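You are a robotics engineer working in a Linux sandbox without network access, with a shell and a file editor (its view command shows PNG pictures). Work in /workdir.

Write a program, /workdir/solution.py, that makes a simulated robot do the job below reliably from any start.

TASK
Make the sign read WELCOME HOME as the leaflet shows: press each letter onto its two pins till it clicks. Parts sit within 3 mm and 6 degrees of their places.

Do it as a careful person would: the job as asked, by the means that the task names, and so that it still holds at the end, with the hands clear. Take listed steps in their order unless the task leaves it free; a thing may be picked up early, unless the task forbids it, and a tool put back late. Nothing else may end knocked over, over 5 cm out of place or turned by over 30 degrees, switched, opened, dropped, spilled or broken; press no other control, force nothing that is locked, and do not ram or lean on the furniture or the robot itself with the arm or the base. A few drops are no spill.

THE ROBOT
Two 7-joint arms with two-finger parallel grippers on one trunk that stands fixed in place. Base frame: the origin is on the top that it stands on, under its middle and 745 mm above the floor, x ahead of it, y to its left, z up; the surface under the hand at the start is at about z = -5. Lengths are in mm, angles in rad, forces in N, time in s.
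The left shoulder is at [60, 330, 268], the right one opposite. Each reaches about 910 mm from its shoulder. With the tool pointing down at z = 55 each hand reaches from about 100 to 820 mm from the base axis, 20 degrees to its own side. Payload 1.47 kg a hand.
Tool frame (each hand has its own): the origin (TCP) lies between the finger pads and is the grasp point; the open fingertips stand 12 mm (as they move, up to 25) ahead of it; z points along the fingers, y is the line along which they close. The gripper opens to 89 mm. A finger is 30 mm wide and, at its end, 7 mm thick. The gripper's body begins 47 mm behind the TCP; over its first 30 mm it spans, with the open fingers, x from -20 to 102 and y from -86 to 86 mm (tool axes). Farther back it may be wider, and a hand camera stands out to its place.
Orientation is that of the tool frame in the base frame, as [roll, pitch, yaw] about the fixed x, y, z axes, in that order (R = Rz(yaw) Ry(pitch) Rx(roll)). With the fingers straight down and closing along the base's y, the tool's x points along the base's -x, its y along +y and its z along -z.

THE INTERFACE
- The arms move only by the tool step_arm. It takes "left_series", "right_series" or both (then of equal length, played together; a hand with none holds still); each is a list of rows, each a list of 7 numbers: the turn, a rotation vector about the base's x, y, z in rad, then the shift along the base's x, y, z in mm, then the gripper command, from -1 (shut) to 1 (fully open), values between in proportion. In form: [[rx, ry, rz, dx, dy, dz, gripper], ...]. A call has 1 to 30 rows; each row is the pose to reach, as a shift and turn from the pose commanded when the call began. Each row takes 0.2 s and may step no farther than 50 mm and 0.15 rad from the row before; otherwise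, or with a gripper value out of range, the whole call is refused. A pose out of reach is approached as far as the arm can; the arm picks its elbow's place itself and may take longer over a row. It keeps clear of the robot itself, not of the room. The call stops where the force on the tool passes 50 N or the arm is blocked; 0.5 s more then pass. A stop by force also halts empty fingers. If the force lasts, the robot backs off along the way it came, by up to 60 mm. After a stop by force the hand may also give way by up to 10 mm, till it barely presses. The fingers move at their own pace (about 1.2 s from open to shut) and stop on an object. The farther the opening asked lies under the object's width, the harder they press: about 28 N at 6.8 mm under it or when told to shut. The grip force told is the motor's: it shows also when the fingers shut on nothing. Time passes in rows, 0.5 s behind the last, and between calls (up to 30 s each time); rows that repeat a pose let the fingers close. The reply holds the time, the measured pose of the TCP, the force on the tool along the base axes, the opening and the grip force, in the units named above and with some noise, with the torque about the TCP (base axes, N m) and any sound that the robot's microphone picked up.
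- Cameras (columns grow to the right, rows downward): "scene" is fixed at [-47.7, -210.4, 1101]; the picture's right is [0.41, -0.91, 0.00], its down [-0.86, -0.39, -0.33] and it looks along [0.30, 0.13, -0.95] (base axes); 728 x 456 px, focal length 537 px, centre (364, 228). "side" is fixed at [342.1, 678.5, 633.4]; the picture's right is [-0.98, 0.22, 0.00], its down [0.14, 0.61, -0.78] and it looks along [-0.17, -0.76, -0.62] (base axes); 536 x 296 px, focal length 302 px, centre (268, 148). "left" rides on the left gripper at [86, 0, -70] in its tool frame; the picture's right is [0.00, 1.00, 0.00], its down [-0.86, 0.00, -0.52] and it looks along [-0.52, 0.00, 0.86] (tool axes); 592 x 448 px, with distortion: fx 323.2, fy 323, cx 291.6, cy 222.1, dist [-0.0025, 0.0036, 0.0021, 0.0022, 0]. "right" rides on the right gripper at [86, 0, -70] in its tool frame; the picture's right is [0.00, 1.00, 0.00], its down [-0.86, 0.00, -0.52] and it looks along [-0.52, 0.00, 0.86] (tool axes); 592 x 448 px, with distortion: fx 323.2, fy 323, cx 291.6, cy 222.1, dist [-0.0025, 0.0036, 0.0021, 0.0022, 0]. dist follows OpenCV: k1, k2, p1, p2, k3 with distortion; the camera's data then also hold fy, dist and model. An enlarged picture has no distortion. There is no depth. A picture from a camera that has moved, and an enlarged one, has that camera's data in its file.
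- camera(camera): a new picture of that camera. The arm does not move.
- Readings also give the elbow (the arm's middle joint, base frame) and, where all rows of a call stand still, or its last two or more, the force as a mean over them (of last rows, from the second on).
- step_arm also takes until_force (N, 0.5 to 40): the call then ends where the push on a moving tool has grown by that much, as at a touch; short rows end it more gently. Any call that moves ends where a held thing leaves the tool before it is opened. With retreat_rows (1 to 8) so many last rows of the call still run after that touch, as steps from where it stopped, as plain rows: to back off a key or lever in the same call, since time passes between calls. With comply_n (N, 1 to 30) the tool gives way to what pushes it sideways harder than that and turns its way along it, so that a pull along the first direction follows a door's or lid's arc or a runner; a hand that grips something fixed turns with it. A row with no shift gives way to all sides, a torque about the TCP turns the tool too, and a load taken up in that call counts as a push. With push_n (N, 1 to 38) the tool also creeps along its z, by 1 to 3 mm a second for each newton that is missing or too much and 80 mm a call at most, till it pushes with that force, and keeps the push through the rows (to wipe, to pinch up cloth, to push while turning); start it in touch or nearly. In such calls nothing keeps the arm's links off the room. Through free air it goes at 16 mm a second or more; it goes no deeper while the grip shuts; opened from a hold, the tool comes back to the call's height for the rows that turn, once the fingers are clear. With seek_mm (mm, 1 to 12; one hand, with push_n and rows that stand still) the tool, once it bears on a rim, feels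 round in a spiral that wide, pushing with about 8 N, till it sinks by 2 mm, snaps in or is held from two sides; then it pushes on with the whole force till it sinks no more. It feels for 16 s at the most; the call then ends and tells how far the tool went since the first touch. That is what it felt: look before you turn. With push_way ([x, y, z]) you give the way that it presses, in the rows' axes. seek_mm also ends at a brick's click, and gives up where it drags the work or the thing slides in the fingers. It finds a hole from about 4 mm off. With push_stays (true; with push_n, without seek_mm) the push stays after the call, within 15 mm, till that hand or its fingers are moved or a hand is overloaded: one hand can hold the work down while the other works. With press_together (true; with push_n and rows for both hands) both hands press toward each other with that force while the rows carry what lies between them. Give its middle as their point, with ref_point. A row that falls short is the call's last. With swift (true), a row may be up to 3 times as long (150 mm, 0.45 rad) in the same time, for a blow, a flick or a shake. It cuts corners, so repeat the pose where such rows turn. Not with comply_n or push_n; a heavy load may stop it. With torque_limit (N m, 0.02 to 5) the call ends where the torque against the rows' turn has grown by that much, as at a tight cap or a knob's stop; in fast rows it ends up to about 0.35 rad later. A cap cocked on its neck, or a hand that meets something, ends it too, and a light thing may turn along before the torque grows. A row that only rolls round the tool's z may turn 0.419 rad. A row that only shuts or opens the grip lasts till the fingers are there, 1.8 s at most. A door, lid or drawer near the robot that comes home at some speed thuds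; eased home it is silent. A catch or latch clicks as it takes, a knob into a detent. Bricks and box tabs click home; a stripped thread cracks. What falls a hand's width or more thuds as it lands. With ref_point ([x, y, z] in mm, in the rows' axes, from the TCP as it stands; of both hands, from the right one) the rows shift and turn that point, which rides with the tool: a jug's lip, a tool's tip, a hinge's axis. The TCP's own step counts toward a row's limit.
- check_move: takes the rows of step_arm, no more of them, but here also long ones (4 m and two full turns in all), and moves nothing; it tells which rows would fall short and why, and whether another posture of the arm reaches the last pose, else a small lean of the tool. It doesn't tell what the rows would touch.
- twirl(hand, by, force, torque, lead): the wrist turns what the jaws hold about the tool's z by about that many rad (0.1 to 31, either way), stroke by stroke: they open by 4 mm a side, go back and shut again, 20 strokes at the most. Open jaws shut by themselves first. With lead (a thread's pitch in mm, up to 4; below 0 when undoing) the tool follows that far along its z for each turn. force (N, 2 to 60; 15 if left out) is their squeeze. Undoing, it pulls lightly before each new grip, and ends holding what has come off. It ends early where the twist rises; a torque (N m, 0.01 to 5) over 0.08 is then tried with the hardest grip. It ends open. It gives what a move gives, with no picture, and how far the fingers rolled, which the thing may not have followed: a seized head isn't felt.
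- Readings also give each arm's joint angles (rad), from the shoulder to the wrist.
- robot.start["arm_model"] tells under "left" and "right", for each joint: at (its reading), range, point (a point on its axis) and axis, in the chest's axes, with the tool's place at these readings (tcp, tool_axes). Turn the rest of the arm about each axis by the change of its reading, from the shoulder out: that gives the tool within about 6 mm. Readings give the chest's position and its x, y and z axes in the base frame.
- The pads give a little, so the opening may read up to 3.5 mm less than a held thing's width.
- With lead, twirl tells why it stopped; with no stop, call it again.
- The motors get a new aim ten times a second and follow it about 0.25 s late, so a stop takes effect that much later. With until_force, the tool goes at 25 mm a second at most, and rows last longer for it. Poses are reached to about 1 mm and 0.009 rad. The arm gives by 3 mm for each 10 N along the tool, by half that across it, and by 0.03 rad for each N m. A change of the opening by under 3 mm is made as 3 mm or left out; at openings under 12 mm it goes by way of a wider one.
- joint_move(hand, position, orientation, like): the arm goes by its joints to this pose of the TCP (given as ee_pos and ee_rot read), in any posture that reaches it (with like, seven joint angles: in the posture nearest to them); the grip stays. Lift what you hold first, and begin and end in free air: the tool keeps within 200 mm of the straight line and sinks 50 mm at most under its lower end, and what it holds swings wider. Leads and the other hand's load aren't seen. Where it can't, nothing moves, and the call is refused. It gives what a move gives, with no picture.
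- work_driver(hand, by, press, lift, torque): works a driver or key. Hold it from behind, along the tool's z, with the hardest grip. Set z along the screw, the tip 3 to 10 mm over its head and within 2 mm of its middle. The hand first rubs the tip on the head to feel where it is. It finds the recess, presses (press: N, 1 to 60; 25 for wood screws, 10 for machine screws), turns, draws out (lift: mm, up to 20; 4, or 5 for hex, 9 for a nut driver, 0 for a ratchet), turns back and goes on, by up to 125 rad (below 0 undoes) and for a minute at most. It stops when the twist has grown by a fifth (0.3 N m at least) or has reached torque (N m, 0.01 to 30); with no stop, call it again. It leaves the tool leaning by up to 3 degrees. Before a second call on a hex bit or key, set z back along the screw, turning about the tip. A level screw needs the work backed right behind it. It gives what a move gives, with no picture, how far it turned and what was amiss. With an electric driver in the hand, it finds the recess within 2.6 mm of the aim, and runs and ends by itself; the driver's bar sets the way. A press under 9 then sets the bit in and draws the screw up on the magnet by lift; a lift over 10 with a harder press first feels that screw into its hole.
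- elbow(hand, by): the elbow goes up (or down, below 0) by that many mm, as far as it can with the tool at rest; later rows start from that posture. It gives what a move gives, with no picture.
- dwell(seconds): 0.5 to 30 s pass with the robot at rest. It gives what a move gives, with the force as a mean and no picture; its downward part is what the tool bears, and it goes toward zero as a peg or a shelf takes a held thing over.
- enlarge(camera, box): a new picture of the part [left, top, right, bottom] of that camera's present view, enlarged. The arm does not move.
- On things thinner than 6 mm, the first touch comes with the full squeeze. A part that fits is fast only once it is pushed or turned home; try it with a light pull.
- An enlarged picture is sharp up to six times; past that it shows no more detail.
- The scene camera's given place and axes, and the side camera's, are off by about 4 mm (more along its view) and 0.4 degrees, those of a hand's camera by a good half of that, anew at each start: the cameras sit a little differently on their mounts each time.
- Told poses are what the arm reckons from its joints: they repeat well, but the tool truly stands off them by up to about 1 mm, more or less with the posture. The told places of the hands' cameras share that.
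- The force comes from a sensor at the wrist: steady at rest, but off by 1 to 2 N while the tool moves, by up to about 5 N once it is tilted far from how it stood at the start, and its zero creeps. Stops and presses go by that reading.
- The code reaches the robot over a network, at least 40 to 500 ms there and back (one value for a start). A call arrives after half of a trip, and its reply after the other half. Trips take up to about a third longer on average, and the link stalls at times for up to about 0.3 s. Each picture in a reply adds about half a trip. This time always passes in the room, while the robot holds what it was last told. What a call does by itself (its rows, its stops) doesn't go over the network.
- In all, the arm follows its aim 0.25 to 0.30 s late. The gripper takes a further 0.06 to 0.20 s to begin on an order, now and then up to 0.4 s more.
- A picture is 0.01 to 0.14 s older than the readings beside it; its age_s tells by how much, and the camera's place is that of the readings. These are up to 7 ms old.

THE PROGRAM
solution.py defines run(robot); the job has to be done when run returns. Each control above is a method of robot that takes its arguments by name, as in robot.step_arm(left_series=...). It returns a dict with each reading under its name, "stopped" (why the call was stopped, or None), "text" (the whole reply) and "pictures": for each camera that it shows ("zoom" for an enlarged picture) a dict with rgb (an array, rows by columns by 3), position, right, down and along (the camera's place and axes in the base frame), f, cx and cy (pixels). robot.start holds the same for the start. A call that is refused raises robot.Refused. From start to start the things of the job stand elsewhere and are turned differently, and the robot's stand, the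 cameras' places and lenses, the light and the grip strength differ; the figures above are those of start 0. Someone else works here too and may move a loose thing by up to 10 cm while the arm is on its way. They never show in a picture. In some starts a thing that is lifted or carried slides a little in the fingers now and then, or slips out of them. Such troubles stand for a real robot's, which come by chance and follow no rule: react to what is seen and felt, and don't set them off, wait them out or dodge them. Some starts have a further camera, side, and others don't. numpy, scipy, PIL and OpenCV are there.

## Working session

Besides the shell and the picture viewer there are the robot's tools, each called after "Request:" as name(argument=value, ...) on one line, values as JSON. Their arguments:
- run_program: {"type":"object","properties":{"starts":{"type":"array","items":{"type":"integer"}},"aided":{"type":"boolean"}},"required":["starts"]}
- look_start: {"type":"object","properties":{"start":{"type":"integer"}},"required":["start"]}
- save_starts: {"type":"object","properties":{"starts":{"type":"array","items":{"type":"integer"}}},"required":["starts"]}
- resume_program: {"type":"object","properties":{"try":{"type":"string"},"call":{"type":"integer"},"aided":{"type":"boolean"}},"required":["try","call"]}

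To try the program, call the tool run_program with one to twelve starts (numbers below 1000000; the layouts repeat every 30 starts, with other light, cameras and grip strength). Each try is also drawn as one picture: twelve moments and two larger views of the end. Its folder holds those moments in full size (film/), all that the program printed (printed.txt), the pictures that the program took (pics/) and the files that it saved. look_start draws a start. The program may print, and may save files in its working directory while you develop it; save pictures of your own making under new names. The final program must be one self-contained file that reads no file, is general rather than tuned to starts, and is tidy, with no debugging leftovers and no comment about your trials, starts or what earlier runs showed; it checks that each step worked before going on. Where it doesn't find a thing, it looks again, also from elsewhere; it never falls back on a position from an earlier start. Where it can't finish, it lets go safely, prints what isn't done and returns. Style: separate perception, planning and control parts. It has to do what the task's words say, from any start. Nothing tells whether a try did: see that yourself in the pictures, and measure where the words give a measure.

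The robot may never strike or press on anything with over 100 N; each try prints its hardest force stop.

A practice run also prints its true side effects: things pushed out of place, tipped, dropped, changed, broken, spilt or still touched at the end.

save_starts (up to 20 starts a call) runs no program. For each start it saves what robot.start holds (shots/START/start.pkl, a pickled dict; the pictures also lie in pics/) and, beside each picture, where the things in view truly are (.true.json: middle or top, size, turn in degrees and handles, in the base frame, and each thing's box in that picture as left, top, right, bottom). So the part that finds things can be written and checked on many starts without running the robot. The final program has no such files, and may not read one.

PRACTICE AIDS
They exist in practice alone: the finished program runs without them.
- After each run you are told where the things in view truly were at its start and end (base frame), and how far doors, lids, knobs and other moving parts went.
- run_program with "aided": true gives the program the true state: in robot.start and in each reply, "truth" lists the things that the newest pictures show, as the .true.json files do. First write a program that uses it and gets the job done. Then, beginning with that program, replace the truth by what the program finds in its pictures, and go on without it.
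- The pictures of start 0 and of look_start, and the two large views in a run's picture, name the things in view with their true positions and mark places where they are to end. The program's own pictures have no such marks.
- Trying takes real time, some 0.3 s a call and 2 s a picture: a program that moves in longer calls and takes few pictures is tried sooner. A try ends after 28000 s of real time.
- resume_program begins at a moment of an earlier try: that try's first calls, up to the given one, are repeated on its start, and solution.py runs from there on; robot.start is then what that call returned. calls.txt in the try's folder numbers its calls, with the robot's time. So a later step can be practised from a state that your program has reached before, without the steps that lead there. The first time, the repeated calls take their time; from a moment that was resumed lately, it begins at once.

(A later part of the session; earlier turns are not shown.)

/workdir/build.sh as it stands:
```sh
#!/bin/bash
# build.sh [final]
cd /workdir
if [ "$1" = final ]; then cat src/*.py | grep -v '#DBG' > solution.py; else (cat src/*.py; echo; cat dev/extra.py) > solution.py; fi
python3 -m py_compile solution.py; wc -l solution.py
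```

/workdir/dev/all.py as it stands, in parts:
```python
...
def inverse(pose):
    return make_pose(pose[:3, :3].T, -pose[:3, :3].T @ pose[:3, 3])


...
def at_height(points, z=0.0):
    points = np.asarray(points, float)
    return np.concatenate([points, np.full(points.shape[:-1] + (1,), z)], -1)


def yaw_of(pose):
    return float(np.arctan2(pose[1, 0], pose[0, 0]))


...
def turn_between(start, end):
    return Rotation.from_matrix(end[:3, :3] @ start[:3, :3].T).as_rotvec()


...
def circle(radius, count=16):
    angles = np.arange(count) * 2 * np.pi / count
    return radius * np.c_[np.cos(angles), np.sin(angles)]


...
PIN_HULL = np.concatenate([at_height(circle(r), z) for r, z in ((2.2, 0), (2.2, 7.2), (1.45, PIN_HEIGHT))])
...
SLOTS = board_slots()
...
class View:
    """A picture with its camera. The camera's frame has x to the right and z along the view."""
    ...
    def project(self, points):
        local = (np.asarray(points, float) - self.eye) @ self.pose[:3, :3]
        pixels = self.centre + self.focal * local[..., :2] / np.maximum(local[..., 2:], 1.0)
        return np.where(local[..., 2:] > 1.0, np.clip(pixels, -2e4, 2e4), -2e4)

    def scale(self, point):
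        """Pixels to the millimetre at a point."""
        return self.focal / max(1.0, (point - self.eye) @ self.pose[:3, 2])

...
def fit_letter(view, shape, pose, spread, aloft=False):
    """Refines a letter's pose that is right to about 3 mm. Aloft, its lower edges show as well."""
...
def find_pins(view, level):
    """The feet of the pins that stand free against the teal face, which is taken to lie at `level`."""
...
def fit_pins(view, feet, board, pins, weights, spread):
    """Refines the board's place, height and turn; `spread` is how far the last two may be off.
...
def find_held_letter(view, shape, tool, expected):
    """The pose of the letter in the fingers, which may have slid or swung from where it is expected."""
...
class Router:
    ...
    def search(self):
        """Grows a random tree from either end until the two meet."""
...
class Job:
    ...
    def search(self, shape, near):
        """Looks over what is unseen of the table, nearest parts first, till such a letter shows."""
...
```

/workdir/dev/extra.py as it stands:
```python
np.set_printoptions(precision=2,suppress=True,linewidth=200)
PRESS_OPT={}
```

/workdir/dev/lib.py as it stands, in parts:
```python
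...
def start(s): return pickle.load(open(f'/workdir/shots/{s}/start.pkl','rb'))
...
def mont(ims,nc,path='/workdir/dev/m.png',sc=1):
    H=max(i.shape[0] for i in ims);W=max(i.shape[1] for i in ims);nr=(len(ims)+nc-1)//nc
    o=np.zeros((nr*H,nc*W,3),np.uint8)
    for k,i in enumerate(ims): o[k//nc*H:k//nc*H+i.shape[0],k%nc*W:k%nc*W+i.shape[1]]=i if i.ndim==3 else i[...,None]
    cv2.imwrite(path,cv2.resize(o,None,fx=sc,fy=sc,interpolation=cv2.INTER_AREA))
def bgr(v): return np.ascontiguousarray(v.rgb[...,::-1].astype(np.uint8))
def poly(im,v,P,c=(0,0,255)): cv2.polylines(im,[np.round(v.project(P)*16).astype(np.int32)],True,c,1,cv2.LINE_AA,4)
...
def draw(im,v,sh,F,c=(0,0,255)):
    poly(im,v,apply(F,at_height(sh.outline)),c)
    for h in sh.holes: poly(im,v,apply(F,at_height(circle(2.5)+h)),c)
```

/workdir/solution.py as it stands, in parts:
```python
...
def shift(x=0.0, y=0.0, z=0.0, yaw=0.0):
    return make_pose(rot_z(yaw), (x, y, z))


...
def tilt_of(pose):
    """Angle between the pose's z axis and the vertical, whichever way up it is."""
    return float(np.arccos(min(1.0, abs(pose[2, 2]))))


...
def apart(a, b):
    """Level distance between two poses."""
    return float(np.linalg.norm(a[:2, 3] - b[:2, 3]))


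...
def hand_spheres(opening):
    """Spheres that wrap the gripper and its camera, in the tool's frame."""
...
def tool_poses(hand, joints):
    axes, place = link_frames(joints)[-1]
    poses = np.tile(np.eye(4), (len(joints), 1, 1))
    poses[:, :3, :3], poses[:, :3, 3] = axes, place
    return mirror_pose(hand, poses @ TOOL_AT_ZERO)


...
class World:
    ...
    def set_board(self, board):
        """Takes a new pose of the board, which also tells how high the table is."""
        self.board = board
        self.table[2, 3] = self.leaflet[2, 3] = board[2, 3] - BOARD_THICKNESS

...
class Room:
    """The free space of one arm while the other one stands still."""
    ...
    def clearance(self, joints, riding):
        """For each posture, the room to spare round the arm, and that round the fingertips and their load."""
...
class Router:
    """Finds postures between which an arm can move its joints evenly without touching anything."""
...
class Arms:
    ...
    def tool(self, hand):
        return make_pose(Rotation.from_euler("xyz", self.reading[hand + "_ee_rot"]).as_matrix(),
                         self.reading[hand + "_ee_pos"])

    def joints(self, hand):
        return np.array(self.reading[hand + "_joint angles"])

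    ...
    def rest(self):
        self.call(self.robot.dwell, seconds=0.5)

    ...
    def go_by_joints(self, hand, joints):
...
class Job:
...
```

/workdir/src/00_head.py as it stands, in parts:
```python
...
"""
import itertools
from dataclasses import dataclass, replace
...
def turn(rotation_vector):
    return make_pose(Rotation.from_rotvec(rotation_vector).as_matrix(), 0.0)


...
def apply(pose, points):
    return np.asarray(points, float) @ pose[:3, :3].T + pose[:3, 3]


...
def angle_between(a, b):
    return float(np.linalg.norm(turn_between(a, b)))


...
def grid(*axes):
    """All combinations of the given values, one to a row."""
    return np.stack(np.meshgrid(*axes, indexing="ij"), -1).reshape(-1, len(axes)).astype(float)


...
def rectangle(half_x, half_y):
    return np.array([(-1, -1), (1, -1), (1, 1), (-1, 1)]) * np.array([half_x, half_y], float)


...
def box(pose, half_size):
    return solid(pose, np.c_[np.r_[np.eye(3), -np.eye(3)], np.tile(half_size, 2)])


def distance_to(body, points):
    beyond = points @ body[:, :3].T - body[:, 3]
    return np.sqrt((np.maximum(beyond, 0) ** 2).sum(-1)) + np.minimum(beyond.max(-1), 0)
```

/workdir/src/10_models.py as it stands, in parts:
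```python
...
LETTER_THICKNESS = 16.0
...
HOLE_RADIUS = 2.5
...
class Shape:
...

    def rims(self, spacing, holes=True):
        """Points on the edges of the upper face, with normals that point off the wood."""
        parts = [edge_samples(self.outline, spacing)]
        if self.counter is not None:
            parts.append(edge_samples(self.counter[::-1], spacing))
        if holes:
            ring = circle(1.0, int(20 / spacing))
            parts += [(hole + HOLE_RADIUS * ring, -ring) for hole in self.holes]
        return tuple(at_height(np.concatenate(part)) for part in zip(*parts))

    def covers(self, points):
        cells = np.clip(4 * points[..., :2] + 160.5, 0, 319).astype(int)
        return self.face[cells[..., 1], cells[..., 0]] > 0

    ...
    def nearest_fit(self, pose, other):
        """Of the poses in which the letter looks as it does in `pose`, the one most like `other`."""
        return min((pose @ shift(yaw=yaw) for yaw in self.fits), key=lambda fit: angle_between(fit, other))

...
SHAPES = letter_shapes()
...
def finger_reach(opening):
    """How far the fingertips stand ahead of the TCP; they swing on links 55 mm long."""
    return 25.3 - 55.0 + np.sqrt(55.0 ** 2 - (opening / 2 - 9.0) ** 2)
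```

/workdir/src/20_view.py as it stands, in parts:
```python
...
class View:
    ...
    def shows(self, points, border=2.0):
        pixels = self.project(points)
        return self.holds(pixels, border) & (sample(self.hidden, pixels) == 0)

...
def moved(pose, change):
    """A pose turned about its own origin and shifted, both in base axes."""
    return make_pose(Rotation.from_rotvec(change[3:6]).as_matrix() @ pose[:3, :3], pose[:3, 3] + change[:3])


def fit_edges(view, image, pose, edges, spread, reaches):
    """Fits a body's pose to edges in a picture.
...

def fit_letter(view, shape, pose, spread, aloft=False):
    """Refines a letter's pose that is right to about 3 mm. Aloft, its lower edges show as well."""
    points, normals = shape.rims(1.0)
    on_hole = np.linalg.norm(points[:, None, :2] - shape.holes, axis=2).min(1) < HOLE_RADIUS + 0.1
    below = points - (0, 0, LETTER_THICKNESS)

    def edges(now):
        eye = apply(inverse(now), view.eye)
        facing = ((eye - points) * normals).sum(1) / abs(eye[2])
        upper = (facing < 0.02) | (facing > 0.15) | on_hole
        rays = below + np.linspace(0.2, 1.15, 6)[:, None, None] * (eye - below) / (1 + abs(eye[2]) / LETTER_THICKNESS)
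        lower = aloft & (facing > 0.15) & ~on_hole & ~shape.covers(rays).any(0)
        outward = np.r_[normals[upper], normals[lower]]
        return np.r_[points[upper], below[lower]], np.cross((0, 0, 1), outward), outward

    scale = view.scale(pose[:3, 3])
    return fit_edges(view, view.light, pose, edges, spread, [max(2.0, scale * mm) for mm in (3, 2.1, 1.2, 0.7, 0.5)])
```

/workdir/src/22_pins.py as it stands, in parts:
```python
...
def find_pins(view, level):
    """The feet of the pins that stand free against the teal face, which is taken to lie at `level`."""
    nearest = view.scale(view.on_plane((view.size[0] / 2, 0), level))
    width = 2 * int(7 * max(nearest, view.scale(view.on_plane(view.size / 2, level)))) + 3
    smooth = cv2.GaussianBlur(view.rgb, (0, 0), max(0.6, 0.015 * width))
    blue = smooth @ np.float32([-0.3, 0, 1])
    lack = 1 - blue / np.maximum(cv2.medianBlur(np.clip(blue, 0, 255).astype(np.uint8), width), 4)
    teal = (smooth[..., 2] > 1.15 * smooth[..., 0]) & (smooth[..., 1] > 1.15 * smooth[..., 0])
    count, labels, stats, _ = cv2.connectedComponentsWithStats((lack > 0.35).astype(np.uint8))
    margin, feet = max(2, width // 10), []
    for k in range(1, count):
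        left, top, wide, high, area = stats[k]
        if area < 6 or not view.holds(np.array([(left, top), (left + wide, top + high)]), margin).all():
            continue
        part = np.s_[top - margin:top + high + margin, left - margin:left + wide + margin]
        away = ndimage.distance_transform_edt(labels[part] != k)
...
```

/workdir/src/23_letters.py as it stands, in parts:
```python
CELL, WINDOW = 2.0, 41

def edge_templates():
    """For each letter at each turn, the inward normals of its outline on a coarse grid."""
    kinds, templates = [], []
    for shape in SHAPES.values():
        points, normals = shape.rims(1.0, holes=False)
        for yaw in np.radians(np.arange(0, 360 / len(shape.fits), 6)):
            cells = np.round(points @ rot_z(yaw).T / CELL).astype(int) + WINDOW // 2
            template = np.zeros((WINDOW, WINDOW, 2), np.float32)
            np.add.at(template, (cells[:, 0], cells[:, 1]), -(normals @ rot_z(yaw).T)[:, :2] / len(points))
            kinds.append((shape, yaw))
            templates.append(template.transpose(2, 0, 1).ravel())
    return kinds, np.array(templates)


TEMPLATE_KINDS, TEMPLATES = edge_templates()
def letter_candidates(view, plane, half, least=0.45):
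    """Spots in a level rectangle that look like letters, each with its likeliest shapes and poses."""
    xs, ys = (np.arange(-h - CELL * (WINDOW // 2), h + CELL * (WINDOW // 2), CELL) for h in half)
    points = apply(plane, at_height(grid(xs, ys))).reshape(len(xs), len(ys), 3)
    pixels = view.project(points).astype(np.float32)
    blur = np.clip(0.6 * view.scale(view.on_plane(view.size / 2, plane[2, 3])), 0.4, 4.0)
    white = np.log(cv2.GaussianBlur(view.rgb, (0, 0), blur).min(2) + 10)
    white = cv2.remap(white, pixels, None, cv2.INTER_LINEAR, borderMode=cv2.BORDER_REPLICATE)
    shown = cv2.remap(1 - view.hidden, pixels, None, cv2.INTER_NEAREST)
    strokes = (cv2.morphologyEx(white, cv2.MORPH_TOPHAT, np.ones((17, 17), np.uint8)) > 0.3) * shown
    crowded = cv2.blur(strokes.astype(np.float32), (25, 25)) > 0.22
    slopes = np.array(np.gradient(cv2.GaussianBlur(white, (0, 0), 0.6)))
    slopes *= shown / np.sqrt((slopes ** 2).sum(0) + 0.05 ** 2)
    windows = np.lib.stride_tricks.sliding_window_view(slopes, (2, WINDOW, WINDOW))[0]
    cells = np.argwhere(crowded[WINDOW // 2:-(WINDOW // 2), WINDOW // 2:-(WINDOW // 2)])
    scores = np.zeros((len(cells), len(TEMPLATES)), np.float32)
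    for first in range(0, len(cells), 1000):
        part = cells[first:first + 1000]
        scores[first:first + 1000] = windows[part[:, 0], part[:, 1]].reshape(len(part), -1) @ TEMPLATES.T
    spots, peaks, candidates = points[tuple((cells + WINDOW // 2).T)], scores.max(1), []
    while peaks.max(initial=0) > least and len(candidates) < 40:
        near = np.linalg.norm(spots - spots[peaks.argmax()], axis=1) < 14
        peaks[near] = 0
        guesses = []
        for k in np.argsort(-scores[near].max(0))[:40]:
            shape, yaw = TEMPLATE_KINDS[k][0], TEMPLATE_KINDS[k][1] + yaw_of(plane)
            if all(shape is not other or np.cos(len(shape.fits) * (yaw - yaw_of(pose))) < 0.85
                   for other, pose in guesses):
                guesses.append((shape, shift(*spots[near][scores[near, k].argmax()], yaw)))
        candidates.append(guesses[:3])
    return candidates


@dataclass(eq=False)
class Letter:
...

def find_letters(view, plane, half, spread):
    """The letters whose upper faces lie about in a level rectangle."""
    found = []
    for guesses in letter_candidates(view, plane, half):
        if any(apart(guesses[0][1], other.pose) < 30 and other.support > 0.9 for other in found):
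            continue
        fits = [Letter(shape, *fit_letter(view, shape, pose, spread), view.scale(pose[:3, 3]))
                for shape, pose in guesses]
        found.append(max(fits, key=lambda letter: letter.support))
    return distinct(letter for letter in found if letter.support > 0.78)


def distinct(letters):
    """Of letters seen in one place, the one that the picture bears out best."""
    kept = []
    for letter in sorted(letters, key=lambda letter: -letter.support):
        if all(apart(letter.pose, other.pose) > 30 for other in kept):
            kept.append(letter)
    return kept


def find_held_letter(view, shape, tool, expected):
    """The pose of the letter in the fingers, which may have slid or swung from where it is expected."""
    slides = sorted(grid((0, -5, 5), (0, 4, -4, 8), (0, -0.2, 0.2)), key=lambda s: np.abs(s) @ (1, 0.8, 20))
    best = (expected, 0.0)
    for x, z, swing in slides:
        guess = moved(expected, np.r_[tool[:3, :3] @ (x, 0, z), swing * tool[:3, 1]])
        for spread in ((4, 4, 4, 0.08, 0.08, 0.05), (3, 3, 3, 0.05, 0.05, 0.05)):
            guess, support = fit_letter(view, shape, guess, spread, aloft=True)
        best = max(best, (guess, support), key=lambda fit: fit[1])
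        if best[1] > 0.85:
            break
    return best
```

Request:
resume_program(try="008_start5", call=167)

```text
start 5: the program ran to its end; ended at 282 s after 23 calls; force stops 0; side effects: wl c3 is still touched; picture: runs/010_start5/film.png
truly, at the start (base frame, mm): sign board middle [370.0, -126.0, 7.0], turned -89.0 degrees; wooden w letter middle [334.0, -486.0, 2.0], turned -30.0 degrees; wooden e letter middle [448.0, 158.0, 2.0], turned 67.0 degrees; wooden l letter middle [462.0, -414.0, 2.0], turned -60.0 degrees; wooden c letter middle [341.0, 384.0, 2.0], turned 130.0 degrees; wooden o letter middle [213.0, -399.0, 2.0], turned 71.0 degrees; wooden m letter middle [209.0, -16.0, 2.0], turned -56.0 degrees; wooden e letter middle [260.0, -625.0, 2.0], turned 170.0 degrees; wooden h letter middle [267.0, 181.0, 2.0], turned -147.0 degrees; wooden o letter middle [199.0, 94.0, 2.0], turned -44.0 degrees; wooden m letter middle [133.0, -464.0, 2.0], turned -82.0 degrees; wooden e letter middle [416.0, 300.0, 2.0], turned -178.0 degrees; sign leaflet middle [603.0, -163.0, 127.0], turned -95.0 degrees
truly, at the end (base frame, mm): sign board middle [370.0, -126.0, 7.0], turned -89.0 degrees; wooden w letter middle [408.0, 36.0, 18.0], turned -89.0 degrees; wooden e letter middle [410.0, -24.0, 19.0], turned -89.0 degrees; wooden l letter middle [411.0, -72.0, 19.0], turned -88.0 degrees; wooden c letter middle [412.0, -124.0, 19.0], turned -88.0 degrees; wooden o letter middle [213.0, -399.0, 2.0], turned 71.0 degrees; wooden m letter middle [209.0, -16.0, 2.0], turned -56.0 degrees; wooden e letter middle [260.0, -625.0, 2.0], turned 170.0 degrees; wooden h letter middle [267.0, 181.0, 2.0], turned -147.0 degrees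; wooden o letter middle [199.0, 94.0, 2.0], turned -44.0 degrees; wooden m letter middle [133.0, -464.0, 2.0], turned -82.0 degrees; wooden e letter middle [416.0, 300.0, 2.0], turned -178.0 degrees; sign leaflet middle [603.0, -163.0, 127.0], turned -95.0 degrees
  held 0.71 [ 0.96  0.42 -0.33] [-0.12 -0.7   0.04] w 50.2
  seat 5 5 miss [0.24 0.12] moved [ 0.11 -0.35 -0.94] -0.22
above 0 0 off [  0.46   0.24 -13.06] rot [0.03 0.28 0.07] F [ 0.3 -0.2  0.5] T [-0.03 -0.03 -0.02] 272.7  {}
   down {'until_force': 4} off [-0.09  0.32 -9.07] rot [ 0.03  0.28 -0.04] F [ 0.51 -0.79  0.3 ] T [-0.04 -0.03 -0.01] 275.9 stopped in row 5 (left hand): the force on the tool changed  {}
  STOP 280.8 stopped in row 2 (left hand): it sank and bears again, or is held from two sides; the commanded pose is now the measured one
seek off [ 0.02 -0.19 -1.07] rot [-0.07 -0.12 -1.07] F [ 0.32 -0.19 -1.2 ] T [-0.01 -0.02 -0.01] 280.8 stopped in row 2 (left hand): it sank and bears again, or is {'the left tool went since the first touch': [-0.6, 0.8, -7.9]}
```

```bash
cd /workdir/dev && cat > t10.py <<'EOF'
from lib import *
o=pickle.load(open('../runs/010_start5/out.pkl','rb'))
k=3;slot=SLOTS[k];sh=slot.shape;ims=[]
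print('corr',o['corr'][:3,3],np.degrees(turn_between(np.eye(4),o['corr'])))
B0=o['seat']@inverse(slot.pose);pins=np.concatenate([s.pins for s in SLOTS[k:]])
for tag,T,q,p in o['seq']:
    v=View(p,correction=o['corr'])
    P0=T@inverse(o['load'])
    P,s=find_held_letter(v,sh,T,P0)
    feet=find_pins(v,B0[2,3])
    B,m=fit_pins(v,feet,B0,pins,np.ones(len(pins)),(2,.05))
    print(tag,q,'\n   held',round(s,2),(inverse(T)@P)[:3,3],np.degrees(turn_between(P0,P)),'yaw',np.degrees([yaw_of(P)]),'seat',(inverse(o['target'])@(B@slot.pose))[:3,3],np.degrees([yaw_of(B)]),m[m<2])
    im=bgr(v);draw(im,v,sh,P)
    for f in feet: poly(im,v,f+at_height(circle(3)),(0,255,255))
    for s2 in SLOTS[:k]:
        P2,s=fit_letter(v,s2.shape,B0@s2.pose,(3,3,3,.01,.01,.05))
        if s>.6: draw(im,v,s2.shape,P2,(0,255,0));print('      ',s2.shape.name,round(s,2),P2[:3,3],np.degrees([yaw_of(P2)]))
    ims.append(im)
mont(ims,3)
EOF
python3 t10.py
```

```text
corr [ 2.08 -1.39  3.36] [-0.   -0.   -0.08]
hover [ 0.95  0.65 -0.02  1.59  0.01  0.9   2.52] 
   held 0.71 [-3.05  0.39 10.48] [-0.14  0.02 -0.15] yaw [-88.72] seat [-2.7   0.52  9.78] [-88.9] [0.31 0.21 0.2  0.3  0.37 0.12 0.76 0.91 0.2 ]
       L 0.63 [411.95 -73.38  27.64] [-88.51]
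half [ 0.94  0.59 -0.02  1.69  0.01  0.86  2.51] 
   held 0.71 [-2.79  0.23 10.23] [-0.05 -0.01 -0.08] yaw [-88.65] seat [-2.19  0.42  9.73] [-88.87] [0.25 0.2  0.1  0.1  0.09 0.18 0.36 0.27 0.29 0.97 0.79]
       L 1.0 [411.85 -72.76  27.77] [-88.58]
over [ 0.93  0.53 -0.02  1.78  0.01  0.83  2.5 ] 
   held 0.75 [-2.89  0.24 10.32] [-0.09 -0.   -0.1 ] yaw [-89.19] seat [-2.04  0.26  9.78] [-88.89] [0.25 0.27 0.33 0.37 0.36 0.66 0.59 0.54]
       L 1.0 [411.71 -72.67  27.62] [-88.54]
above [ 0.93  0.58 -0.03  1.78  0.    0.8   2.5 ] 
   held 0.84 [-2.71  0.25 10.54] [-0.16 -0.15 -0.15] yaw [-89.12] seat [-2.34  0.44 10.45] [-89.11] [0.18 0.29 0.18 0.95 0.73 0.38 0.33 1.11]
       L 1.0 [411.67 -72.47  27.34] [-88.48]
touch [ 0.94  0.59 -0.03  1.78  0.    0.79  2.5 ] 
   held 0.91 [-3.11  0.21 10.61] [-0.25 -0.15 -0.15] yaw [-89.13] seat [-2.33  0.32 10.04] [-89.05] [0.14 0.13 0.1  0.65 0.48 0.57 0.59]
       L 1.0 [411.61 -72.69  27.5 ] [-88.51]
in [ 0.94  0.6  -0.03  1.79  0.01  0.76  2.51] 
   held 0.94 [-2.83  0.15 10.34] [-0.33 -0.14 -0.23] yaw [-88.18] seat [-2.59  0.5  10.3 ] [-89.32] [0.07 0.19 0.9  0.23 0.21]
       L 1.0 [411.59 -72.62  27.4 ] [-88.5]
```

View /workdir/dev/m.png

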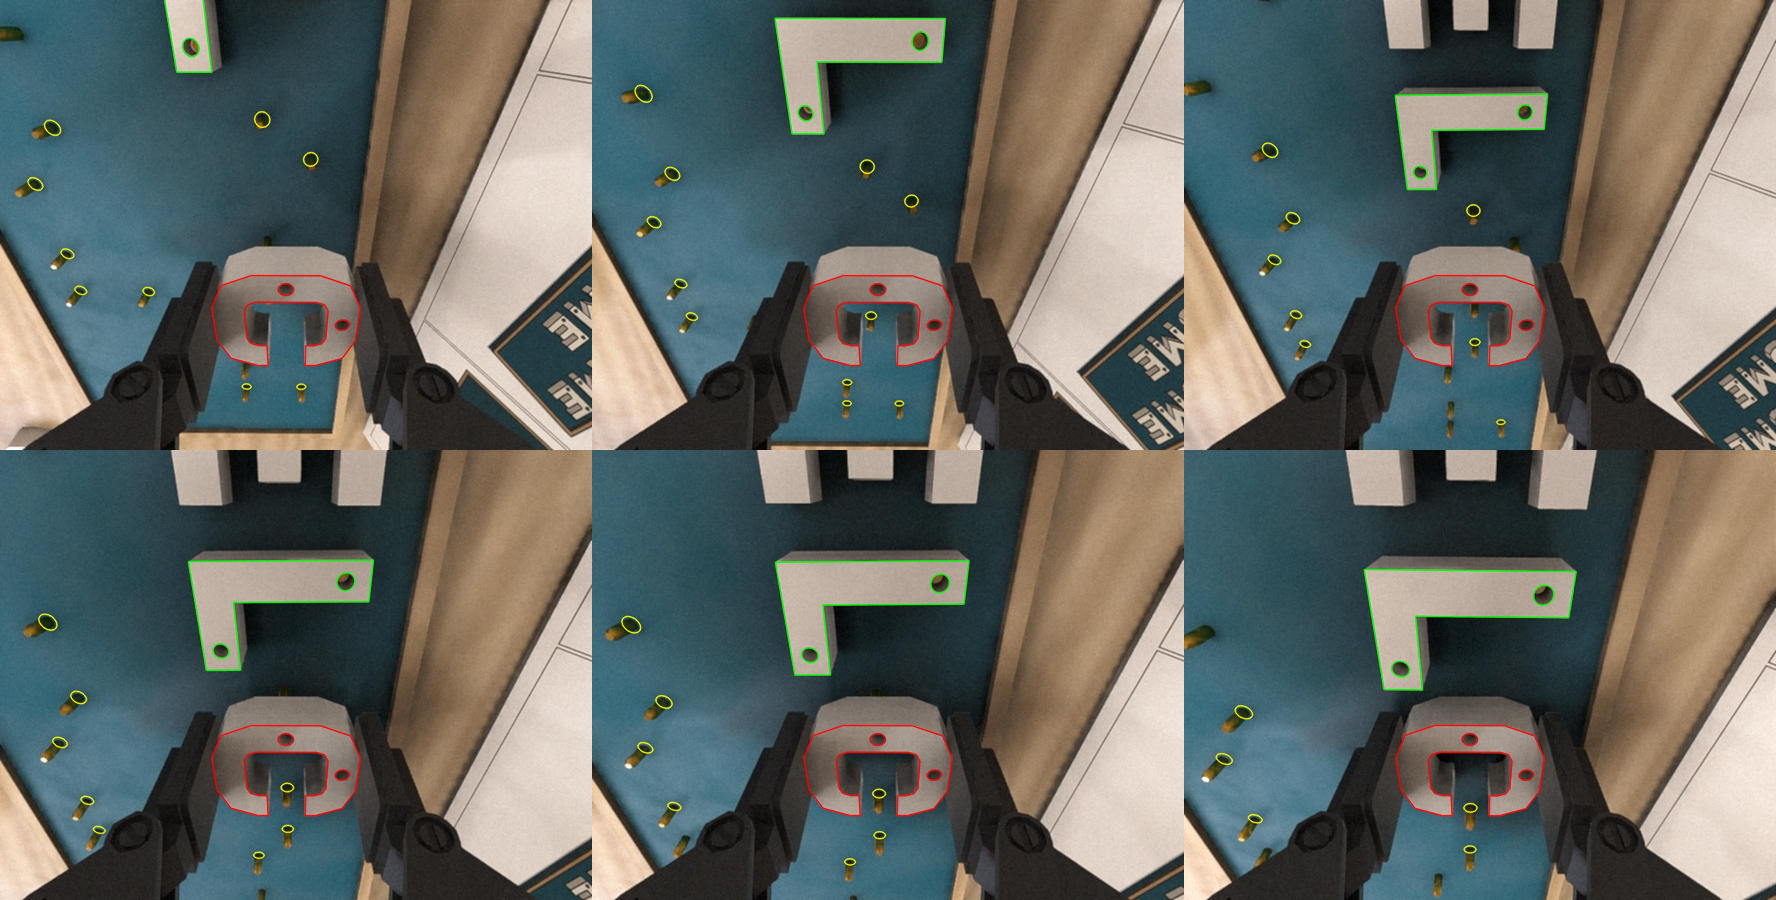

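```bash
cd /workdir/dev && cat >> lib.py <<'EOF'
def pic(path):
    p=json.load(open(path+'.json'));p['rgb']=cv2.imread(path+'.png')[...,::-1].copy();return p
EOF
cat > t11.py <<'EOF'
from lib import *
rows=[]
for f,z in (('../runs/008_start5/pics/200_zoom',10.5),('../runs/008_start22/pics/088_zoom',8),('../runs/008_start5/pics/083_zoom',10.5),('../runs/008_start22/pics/004_left',8.5)):
    v=View(pic(f));feet=find_pins(v,z)[:5]
    s=cv2.GaussianBlur(v.rgb,(0,0),.7)
    ch=(s[...,2]-s[...,0])/(s[...,2]+s[...,0]+4)
    for ft in feet:
        c=v.project(ft+(0,0,5));n=int(9*v.scale(ft));k=96/(2*n)
        M=np.array([[k,0,48-k*c[0]],[0,k,48-k*c[1]]])
        W=lambda im:cv2.warpAffine(im,M,(96,96),flags=cv2.INTER_CUBIC)
        a=np.clip(W(v.rgb[...,::-1].copy())*1.8,0,255).astype(np.uint8)
        b=cv2.cvtColor(np.clip(W(ch)*160+128,0,255).astype(np.uint8),cv2.COLOR_GRAY2BGR)
        d=cv2.cvtColor(np.clip(W(s[...,2]-s[...,0])*1.5+128,0,255).astype(np.uint8),cv2.COLOR_GRAY2BGR)
        h=cv2.convexHull(((v.project(ft+PIN_HULL)-c)*k+48).astype(np.float32))
        cv2.polylines(b,[np.round(h*16).astype(np.int32)],True,(0,0,255),1,cv2.LINE_AA,4)
        rows.append(np.hstack([a,b,d]))
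mont(rows,5,sc=1.2)
EOF
python3 t11.py
```

```text
(no output)
```

View /workdir/dev/m.png

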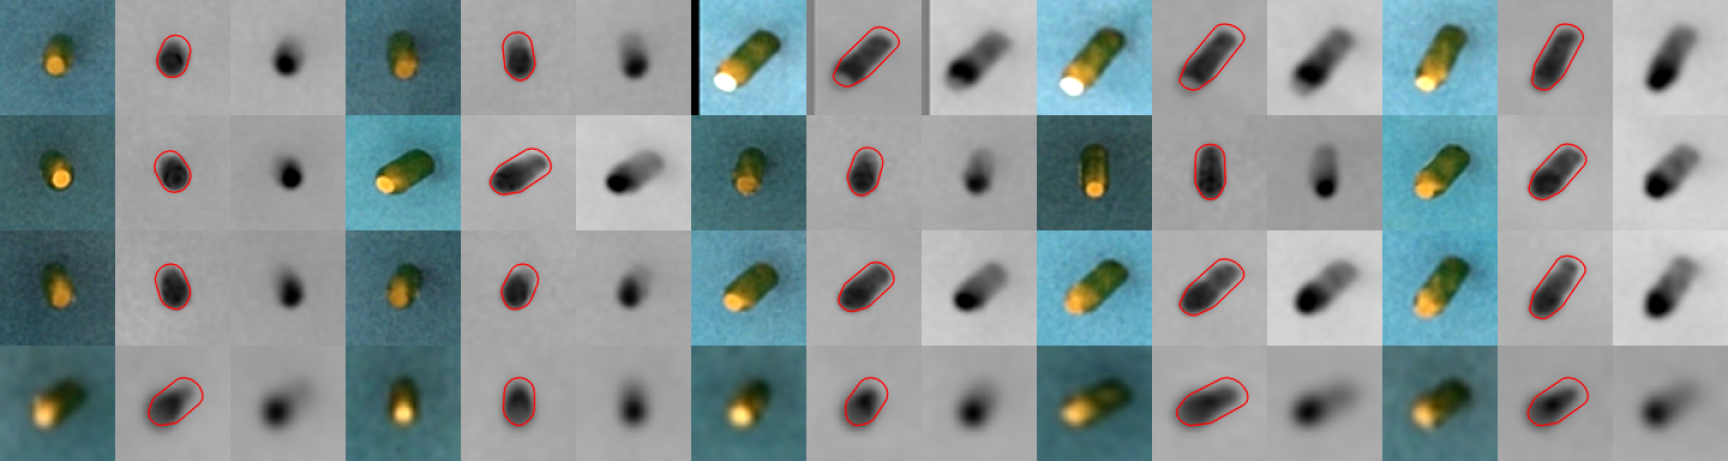

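```bash
cd /workdir && cat > dev/e5.py <<'EOF'
import pickle
def run(robot):
    robot.start=pickle.load(open(f'/workdir/shots/22/start.pkl','rb'))
    job=Job(robot);arms=job.arms;w=job.world;h='right'
    w.set_board(shift(305.9,-65,8,np.radians(-89.3)));w.filled=SLOTS[:4]
    w.loose=[l for l in w.loose if apart(l.pose,shift(240,-422))>25]
    arms.rest();arms.asked[h]=0
    q0=arms.joints(h);print(q0,arms.tool(h)[:3,3],arms.joints('left'))
    goal=np.array([0.52,-0.15,0,2.73,0,0.56,-1.08])
    room=Room(h,w,arms.joints('left'));rid=hand_spheres(50)
    route=Router(room,rid,q0,goal).route();print(np.array(route))
    def info(a,b):
        Q=np.linspace(a,b,13);P=tool_poses(h,Q)[:,:3,3]
        print('   clear',room.clearance(Q,rid)[0].round(),'z',P[:,2].round(),'bulge',np.linalg.norm(P-np.linspace(P[0],P[-1],13),axis=1).max().round())
    def jm(q):
        info(arms.joints(h),q)
        try: arms.go_by_joints(h,q);return True
        except Trouble as e: print('   X',q,tool_poses(h,q[None])[0][:3,3],e);return False
    for f in (1,.5,.25,.1):
        if jm(q0+f*(route[0]-q0)): break
    for q in route: jm(q)
EOF
./build.sh; cat dev/e5.py >> solution.py
```

```text
1636 solution.py
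```

Request:
resume_program(try="008_start22", call=203)

```text
start 22: the program ran to its end; ended at 324 s after 5 calls; force stops 0; side effects: wl o4 is still touched; picture: runs/011_start22/film.png
truly, at the start (base frame, mm): sign board middle [305.0, -66.0, 5.0], turned -89.0 degrees; wooden w letter middle [319.0, -515.0, 0.0], turned 141.0 degrees; wooden e letter middle [110.0, -87.0, 0.0], turned 157.0 degrees; wooden l letter middle [440.0, -256.0, 0.0], turned -17.0 degrees; wooden c letter middle [409.0, 227.0, 0.0], turned -26.0 degrees; wooden o letter middle [240.0, -423.0, 0.0], turned 98.0 degrees; wooden m letter middle [527.0, 168.0, 0.0], turned -8.0 degrees; wooden e letter middle [352.0, -427.0, 0.0], turned 15.0 degrees; wooden h letter middle [529.0, 330.0, 0.0], turned -7.0 degrees; wooden o letter middle [267.0, 215.0, 0.0], turned 71.0 degrees; wooden m letter middle [544.0, -413.0, 0.0], turned 86.0 degrees; wooden e letter middle [246.0, 395.0, 0.0], turned -77.0 degrees; sign leaflet middle [597.0, -124.0, 124.0], turned -93.0 degrees
truly, at the end (base frame, mm): sign board middle [319.0, -69.0, 5.0], turned -87.0 degrees; wooden w letter middle [352.0, 94.0, 16.0], turned -86.0 degrees; wooden e letter middle [356.0, 34.0, 16.0], turned -87.0 degrees; wooden l letter middle [358.0, -14.0, 16.0], turned -86.0 degrees; wooden c letter middle [362.0, -66.0, 17.0], turned -87.0 degrees; wooden o letter middle [417.0, -368.0, 87.0], turned 98.0 degrees; wooden m letter middle [527.0, 168.0, 0.0], turned -8.0 degrees; wooden e letter middle [352.0, -427.0, 0.0], turned 15.0 degrees; wooden h letter middle [529.0, 330.0, 0.0], turned -7.0 degrees; wooden o letter middle [377.0, -135.0, 16.0], turned 94.0 degrees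; wooden m letter middle [544.0, -413.0, 0.0], turned 86.0 degrees; wooden e letter middle [246.0, 395.0, 0.0], turned -77.0 degrees; sign leaflet middle [597.0, -124.0, 124.0], turned -93.0 degrees
[-1.94 -0.35  1.23  2.7  -2.58 -0.65  0.24] [ 240.  -423.5   68.2] [-1.16 -0.8  -0.02  2.49 -0.02  1.46  0.02]
[[-0.71 -0.25  0.61  2.71 -1.29 -0.04 -0.42]
 [ 0.52 -0.15  0.    2.73  0.    0.56 -1.08]]
   clear [37. 45. 46. 46. 46. 46. 46. 46. 46. 46. 46. 43. 40.] z [ 68.  69.  72.  77.  84.  93. 102. 111. 120. 128. 134. 140. 143.] bulge 48.0
   X [-0.71 -0.25  0.61  2.71 -1.29 -0.04 -0.42] [ 484.58 -309.78  142.92] the robot refused a move: it found no way there; nothing moved
   clear [37. 41. 45. 46. 46. 46. 46. 46. 46. 46. 46. 46. 46.] z [ 68.  68.  69.  70.  72.  74.  77.  81.  84.  88.  93.  97. 102.] bulge 13.0
   jm right [ 410. -368.  102.] [-1.32 -0.3   0.92  2.71 -1.93 -0.35 -0.09] off 0.04 dq 0.64 t 323.9
   clear [46. 46. 46. 46. 46. 46. 46. 46. 46. 44. 43. 41. 40.] z [101. 106. 110. 115. 119. 123. 127. 131. 134. 137. 139. 141. 143.] bulge 14.0
   X [-0.71 -0.25  0.61  2.71 -1.29 -0.04 -0.42] [ 484.58 -309.78  142.92] the robot refused a move: it found no way there; nothing moved
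   clear [46. 46. 46. 44. 39. 37. 38. 42. 47. 47. 47. 47. 47.] z [101. 115. 127. 136. 141. 143. 140. 132. 122. 109.  95.  82.  70.] bulge 119.0
   X [ 0.52 -0.15  0.    2.73  0.    0.56 -1.08] [ 348.56 -164.78   70.25] the robot refused a move: it found no way there; nothing moved
```

```bash
cd /workdir && python3 - <<'EOF'
s=open('dev/e5.py').read()
a=s.index("    for f in (1,.5")
s=s[:a]+'''    for f in (.5,.6,.7,.8,.9,1):
        q=q0+f*(route[0]-q0);print(f,'tilt',tilt_of(tool_poses(h,q[None])[0]))
        if not jm(q): break
    d=np.array([-.6,0,0,0,0,0,0])
    jm(arms.joints(h)+d)
    jm(route[0]+d);jm(goal+d);jm(q0);jm(goal)
'''
s=s.replace("info(arms.joints(h),q)\n","pass\n")
open('dev/e5.py','w').write(s)
EOF
./build.sh; cat dev/e5.py >> solution.py
```

```text
1636 solution.py
```

Request:
resume_program(try="008_start22", call=203)

```text
start 22: the program ran to its end; ended at 337 s after 12 calls; force stops 0; side effects: wl o4 is still touched; picture: runs/012_start22/film.png
truly, at the start (base frame, mm): sign board middle [305.0, -66.0, 5.0], turned -89.0 degrees; wooden w letter middle [319.0, -515.0, 0.0], turned 141.0 degrees; wooden e letter middle [110.0, -87.0, 0.0], turned 157.0 degrees; wooden l letter middle [440.0, -256.0, 0.0], turned -17.0 degrees; wooden c letter middle [409.0, 227.0, 0.0], turned -26.0 degrees; wooden o letter middle [240.0, -423.0, 0.0], turned 98.0 degrees; wooden m letter middle [527.0, 168.0, 0.0], turned -8.0 degrees; wooden e letter middle [352.0, -427.0, 0.0], turned 15.0 degrees; wooden h letter middle [529.0, 330.0, 0.0], turned -7.0 degrees; wooden o letter middle [267.0, 215.0, 0.0], turned 71.0 degrees; wooden m letter middle [544.0, -413.0, 0.0], turned 86.0 degrees; wooden e letter middle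 [246.0, 395.0, 0.0], turned -77.0 degrees; sign leaflet middle [597.0, -124.0, 124.0], turned -93.0 degrees
truly, at the end (base frame, mm): sign board middle [319.0, -69.0, 5.0], turned -87.0 degrees; wooden w letter middle [352.0, 94.0, 16.0], turned -86.0 degrees; wooden e letter middle [356.0, 34.0, 16.0], turned -87.0 degrees; wooden l letter middle [358.0, -14.0, 16.0], turned -86.0 degrees; wooden c letter middle [362.0, -66.0, 17.0], turned -87.0 degrees; wooden o letter middle [349.0, -164.0, 54.0], turned 92.0 degrees; wooden m letter middle [527.0, 168.0, 0.0], turned -8.0 degrees; wooden e letter middle [352.0, -427.0, 0.0], turned 15.0 degrees; wooden h letter middle [529.0, 330.0, 0.0], turned -7.0 degrees; wooden o letter middle [377.0, -135.0, 16.0], turned 94.0 degrees; wooden m letter middle [544.0, -413.0, 0.0], turned 86.0 degrees; wooden e letter middle [246.0, 395.0, 0.0], turned -77.0 degrees; sign leaflet middle [597.0, -124.0, 124.0], turned -93.0 degrees
[-1.94 -0.35  1.23  2.7  -2.58 -0.65  0.24] [ 240.  -423.5   68.2] [-1.16 -0.8  -0.02  2.49 -0.02  1.46  0.02]
[[-0.71 -0.25  0.61  2.71 -1.29 -0.04 -0.42]
 [ 0.52 -0.15  0.    2.73  0.    0.56 -1.08]]
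0.5 tilt 0.4810070929920201
   jm right [ 410. -368.  102.] [-1.32 -0.3   0.92  2.71 -1.93 -0.35 -0.09] off 0.03 dq 0.64 t 323.5
0.6 tilt 0.5440476046306184
   jm right [ 433. -356.  113.] [-1.2  -0.29  0.86  2.71 -1.8  -0.29 -0.15] off 0.04 dq 0.15 t 324.6
0.7 tilt 0.5931669113705521
   jm right [ 452. -344.  123.] [-1.08 -0.28  0.8   2.71 -1.67 -0.23 -0.22] off 0.05 dq 0.14 t 325.7
0.8 tilt 0.6275872975410288
   jm right [ 467. -332.  132.] [-0.95 -0.27  0.74  2.71 -1.55 -0.16 -0.29] off 0.05 dq 0.18 t 326.9
0.9 tilt 0.6468025952737211
   jm right [ 478. -321.  139.] [-0.83 -0.26  0.68  2.71 -1.42 -0.1  -0.35] off 0.03 dq 0.18 t 328.0
1 tilt 0.6506251468363539
   jm right [ 485. -310.  143.] [-0.71 -0.25  0.61  2.71 -1.29 -0.04 -0.42] off 0.02 dq 0.14 t 329.1
   jm right [ 422. -552.  143.] [-1.31 -0.25  0.62  2.71 -1.31 -0.04 -0.4 ] off 0.04 dq 0.6 t 330.7
   jm right [ 422. -553.  143.] [-1.31 -0.25  0.61  2.71 -1.29 -0.04 -0.42] off 0.04 dq 0.04 t 331.7
   jm right [ 391. -357.   70.] [-0.08 -0.15  0.    2.73  0.    0.56 -1.08] off 0.0 dq 1.28 t 334.4
   X [-1.94 -0.35  1.23  2.7  -2.58 -0.65  0.24] [ 239.65 -423.19   68.02] the robot refused a move: it found no way there; nothing moved
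   jm right [ 349. -165.   70.] [ 0.52 -0.15  0.    2.73  0.    0.56 -1.08] off 0.05 dq 0.6 t 336.4
```

```bash
cd /workdir/dev && cat > t12.py <<'EOF'
from lib import *
import re
def smin(q):
    Q=q+np.r_[np.zeros((1,7)),np.eye(7)*1e-4];P=tool_poses('right',Q)
    J=np.array([np.r_[(p[:3,3]-P[0][:3,3])/400,turn_between(P[0],p)] for p in P[1:]]).T*1e4
    return np.linalg.svd(J)[1][-1]
rows=[]
for f in sys.argv[1:]:
  for l in open(f):
    m=re.search(r'jm (\w+) \[.*?\] \[(.*?)\] off ([\d.]+) dq ([\d.]+)',l)
    if m:
        q=np.array(m[2].split(),float);rows.append((float(m[3]),float(m[4]),smin(q),*q))
rows=np.array(rows);print(len(rows));print(rows[np.argsort(-rows[:,0])[:12]]);print(rows[np.argsort(rows[:,2])[:8]]);print(np.percentile(rows[:,2],[10,50,90]))
print(smin(np.array([-0.71,-0.25,0.61,2.71,-1.29,-0.04,-0.42])))
EOF
python3 t12.py ../runs/008*/printed.txt
```

```text
79
[[ 0.3   0.72  0.4   0.12  0.02  0.01  2.44 -0.01  0.69 -0.31]
 [ 0.19  0.24  0.38  0.66  0.05  0.18  2.32 -0.02  0.78  2.4 ]
 [ 0.17  3.    0.38  0.11 -0.05  0.15  2.17  0.01  1.02 -0.6 ]
 [ 0.17  1.19  0.4   0.17  0.08 -0.02  2.33 -0.02  0.74  1.21]
 [ 0.15  0.23  0.39  0.68  0.05  0.15  2.32 -0.02  0.77  2.4 ]
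 [ 0.07  2.38  0.35 -0.37  0.05  0.13  2.48 -0.01  0.61  2.4 ]
 [ 0.06  1.74  0.42  0.69 -0.26 -0.01  2.46 -0.    0.94 -1.7 ]
 [ 0.06  4.77  0.16  0.99  0.98  0.03  1.01 -0.03  1.15 -2.43]
 [ 0.05  3.38  0.36  0.92  0.15  0.    2.01 -0.    0.98  0.95]
 [ 0.05  0.15  0.37  0.79  0.16  0.04  2.35 -0.02  0.63  2.4 ]
 [ 0.05  0.12  0.36  0.81  0.36  0.02  2.04  0.03  0.71  2.4 ]
 [ 0.04  1.19  0.44 -1.2  -0.81  0.    2.49  0.    1.46 -0.  ]]
[[ 0.03  1.28  0.03 -0.69 -0.2   0.65  2.69 -1.27 -0.09 -0.38]
 [ 0.02  1.29  0.14 -1.94 -0.37  1.22  2.71 -2.55 -0.65  0.2 ]
 [ 0.06  4.77  0.16  0.99  0.98  0.03  1.01 -0.03  1.15 -2.43]
 [ 0.02  1.13  0.18  1.03  0.71 -0.03  1.1   0.03  1.33  1.45]
 [ 0.    0.32  0.23  1.03  0.82 -0.02  1.3   0.02  1.03  1.45]
 [ 0.01  1.06  0.27 -0.1  -0.22 -0.54  2.75 -0.2   0.59  0.22]
 [ 0.    0.21  0.28  0.96  0.66 -0.02  1.56  0.01  0.93  2.52]
 [ 0.02  0.22  0.28  0.96  0.66 -0.02  1.56  0.01  0.92  2.52]]
[0.28 0.37 0.42]
0.04184769309765733
```

```bash
cd /workdir && python3 - <<'EOF'
import re
def sub(path,a,b,cnt=1):
    s=open(path).read()
    assert s.count(a)>=1,(path,a[:60])
    open(path,'w').write(s.replace(a,b) if cnt==0 else s.replace(a,b,cnt))
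def between(path,a,b,new):
    s=open(path).read();i=s.index(a);j=s.index(b,i) if b else len(s)
    open(path,'w').write(s[:i]+new+s[j:])
open('dev/ed.py','w').write('''def sub(path,a,b,cnt=1):
    path='/workdir/src/'+path;s=open(path).read()
    assert s.count(a)>=1,(path,a[:60])
    open(path,'w').write(s.replace(a,b) if cnt==0 else s.replace(a,b,cnt))
def between(path,a,b,new):
    path='/workdir/src/'+path;s=open(path).read();i=s.index(a);j=s.index(b,i) if b else len(s)
    open(path,'w').write(s[:i]+new+s[j:])
''')
EOF
cd dev && python3 - <<'EOF'
from ed import *
between('20_view.py','def fit_letter(','\n    scale = view.scale(pose[:3, 3])\n    return fit_edges(view, view.light','''def fit_letter(view, shape, pose, spread, fingers=()):
    """Refines a letter's pose that is right to about 3 mm.

    Between fingers, its face is no brighter than its sides, so its lower edges count on the near side.
    """
    points, normals = shape.rims(1.0)
    on_hole = np.linalg.norm(points[:, None, :2] - shape.holes, axis=2).min(1) < HOLE_RADIUS + 0.1

    def edges(now):
        eye = apply(inverse(now), view.eye)
        facing = np.where(on_hole, 0.0, ((eye - points) * normals).sum(1) / abs(eye[2]))
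        rim, usable = points, (facing < 0.02) | (facing > 0.15)
        if fingers:
            rim = points - np.outer(facing > 0.15, (0, 0, LETTER_THICKNESS))
            rays = rim + np.linspace(0, 1, 7)[:, None, None] * (eye - rim) * LETTER_THICKNESS / abs(eye[2])
            usable &= (facing < 0.02) | ~shape.covers(rays[1:]).any(0)
            for finger in fingers:
                usable &= distance_to(finger, apply(now, rays)).min(0) > 1.2
        return rim[usable], np.cross((0, 0, 1), normals[usable]), normals[usable]
''')
sub('10_models.py','    def rims(self','    @functools.cache\n    def rims(self')
sub('00_head.py','import itertools','import functools\nimport itertools')
between('23_letters.py','def edge_templates():','    """Spots in a level','''def edge_templates(kinds, ray):
    """For each (shape, pose), the inward normals of its outline as seen along a ray, on a coarse level grid."""
    templates = np.zeros((len(kinds), WINDOW, WINDOW, 2), np.float32)
    for template, (shape, pose) in zip(templates, kinds):
        points, normals = shape.rims(1.0, holes=False)
        flatten = pose[:2, :2] - np.outer(ray[:2], pose[2, :2]) / ray[2]
        cells = np.clip(np.round(points[:, :2] @ flatten.T / CELL).astype(int) + WINDOW // 2, 0, WINDOW - 1)
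        inward = -normals[:, :2] @ np.linalg.pinv(flatten)
        np.add.at(template, tuple(cells.T), inward / np.linalg.norm(inward, axis=1, keepdims=True) / len(points))
    return kinds, templates.transpose(0, 3, 1, 2).reshape(len(kinds), -1)


def turns_of(shape):
    return [shift(yaw=yaw) for yaw in np.radians(np.arange(0, 360 / len(shape.fits), 6))]


FLAT_TEMPLATES = edge_templates([(shape, pose) for shape in SHAPES.values() for pose in turns_of(shape)], (0, 0, 1))
TILTS = [turn(vector) for vector in at_height(np.r_[[(0, 0)], circle(0.3, 6), circle(0.55, 10)])]


def letter_candidates(view, plane, half, kinds, templates, keep=3, least=0.45):
''')
sub('23_letters.py','len(TEMPLATES)','len(templates)');sub('23_letters.py','@ TEMPLATES.T','@ templates.T')
between('23_letters.py','        guesses = []\n','    return candidates','''        guesses = []
        for k in np.argsort(-scores[near].max(0))[:14 * keep]:
            shape, pose = kinds[k]
            pose = shift(*spots[near][scores[near, k].argmax()], yaw_of(plane)) @ pose
            if len(guesses) < keep and all(
                    shape is not other or angle_between(shape.nearest_fit(pose, taken), taken) > 0.3
                    for other, taken in guesses):
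                guesses.append((shape, pose))
        candidates.append(guesses)
''')
between('23_letters.py','def find_letters(','def distinct(','''def find_letters(view, plane, half):
    """The letters whose upper faces lie in a level rectangle."""
    found = []
    for guesses in letter_candidates(view, plane, half, *FLAT_TEMPLATES):
        if any(apart(guesses[0][1], other.pose) < 30 and other.support > 0.9 for other in found):
            continue
        fits = [Letter(shape, *fit_letter(view, shape, pose, (6, 6, 2, 0.01, 0.01, 0.1)), view.scale(pose[:3, 3]))
                for shape, pose in guesses]
        found.append(max(fits, key=lambda letter: letter.support))
    return distinct(letter for letter in found if letter.support > 0.78)


def fit_freely(view, shape, pose):
    """A letter near a pose, at whatever height and tilt."""
    for _ in range(2):
        pose, support = fit_letter(view, shape, pose, (12, 12, 12, 0.15, 0.15, 0.15))
    return Letter(shape, pose, support, view.scale(pose[:3, 3]))


def find_fallen_letters(view, shape, spots):
    """The letters of one shape that lie or lean within 40 mm of the given spots."""
    kinds, found = [(shape, tilt @ pose) for tilt in TILTS for pose in turns_of(shape)], []
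    for spot in spots[view.shows(spots)]:
        for guesses in letter_candidates(view, shift(*spot), (42, 42), *edge_templates(kinds, spot - view.eye), 5, 0.5):
            found += [fit_freely(view, *guess) for guess in guesses]
    return distinct(letter for letter in found if letter.support > 0.7)


''')
between('23_letters.py','def find_held_letter(',None,'''def find_held_letter(view, shape, tool, opening, expected):
    """The pose of the letter in the fingers, which may have slid or swung from where it is expected."""
    fingers = [box(tool @ shift(0, side * (opening / 2 + 4), finger_reach(opening) - 25), (15, 4, 25))
               for side in (-1, 1)]
    slides = sorted(grid((0, -5, 5, -10, 10), (0, 4, -4, 8), (0, -0.25, 0.25)), key=lambda s: np.abs(s) @ (1, 0.8, 20))
    best = (expected, 0.0)
    for x, z, swing in slides:
        guess = moved(expected, np.r_[tool[:3, :3] @ (x, 0, z), swing * tool[:3, 1]])
        for spread in ((4, 4, 4, 0.08, 0.08, 0.05), (3, 3, 3, 0.05, 0.05, 0.05)):
            guess, support = fit_letter(view, shape, guess, spread, fingers)
        best = max(best, (guess, support), key=lambda fit: fit[1])
        if best[1] > 0.88:
            break
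    return best


''')
sub('22_pins.py','''    blue = smooth @ np.float32([-0.3, 0, 1])
    lack = 1 - blue / np.maximum(cv2.medianBlur(np.clip(blue, 0, 255).astype(np.uint8), width), 4)
''','''    ground, blue = cv2.medianBlur(smooth.astype(np.uint8), width).astype(np.float32), np.float32([-0.3, 0, 1])
    lack = 1 - np.minimum(smooth, ground + np.float32([255, 255, 8])) @ blue / np.maximum(ground @ blue, 4)
''')
EOF
sed -i "s/find_held_letter(v,sh,T,P0)/find_held_letter(v,sh,T,50.2,P0)/" t10.py && python3 t10.py | grep held
```

```text
   held 0.89 [-2.95  0.42 10.37] [-0.02  0.02 -0.08] yaw [-88.65] seat [-2.69  0.52  9.78] [-88.9] [0.31 0.21 0.19 0.31 0.37 0.11 0.71 0.88 0.2 ]
   held 0.91 [-2.69  0.25 10.12] [ 0.04  0.   -0.04] yaw [-88.61] seat [-2.17  0.41  9.72] [-88.87] [0.25 0.21 0.02 0.09 0.13 0.2  0.35 0.25 0.28 0.92 0.77]
   held 0.95 [-2.84  0.27 10.26] [-0.01 -0.   -0.03] yaw [-89.11] seat [-2.04  0.25  9.77] [-88.89] [0.25 0.25 0.33 0.37 0.35 0.59 0.58 0.54]
   held 0.95 [-2.62  0.28 10.44] [-0.06 -0.16 -0.09] yaw [-89.06] seat [-2.14  0.35 10.28] [-89.01] [0.22 0.22 0.12 0.65 0.47 0.5  0.54]
   held 0.96 [-2.98  0.25 10.46] [-0.14 -0.19 -0.07] yaw [-89.05] seat [-2.31  0.31 10.03] [-89.04] [0.17 0.13 0.1  0.63 0.45 0.5  0.59]
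   held 0.99 [-2.72  0.17 10.19] [-0.13 -0.15 -0.13] yaw [-88.08] seat [-2.54  0.49 10.27] [-89.3] [0.06 0.2  0.85 0.19 0.24]
```

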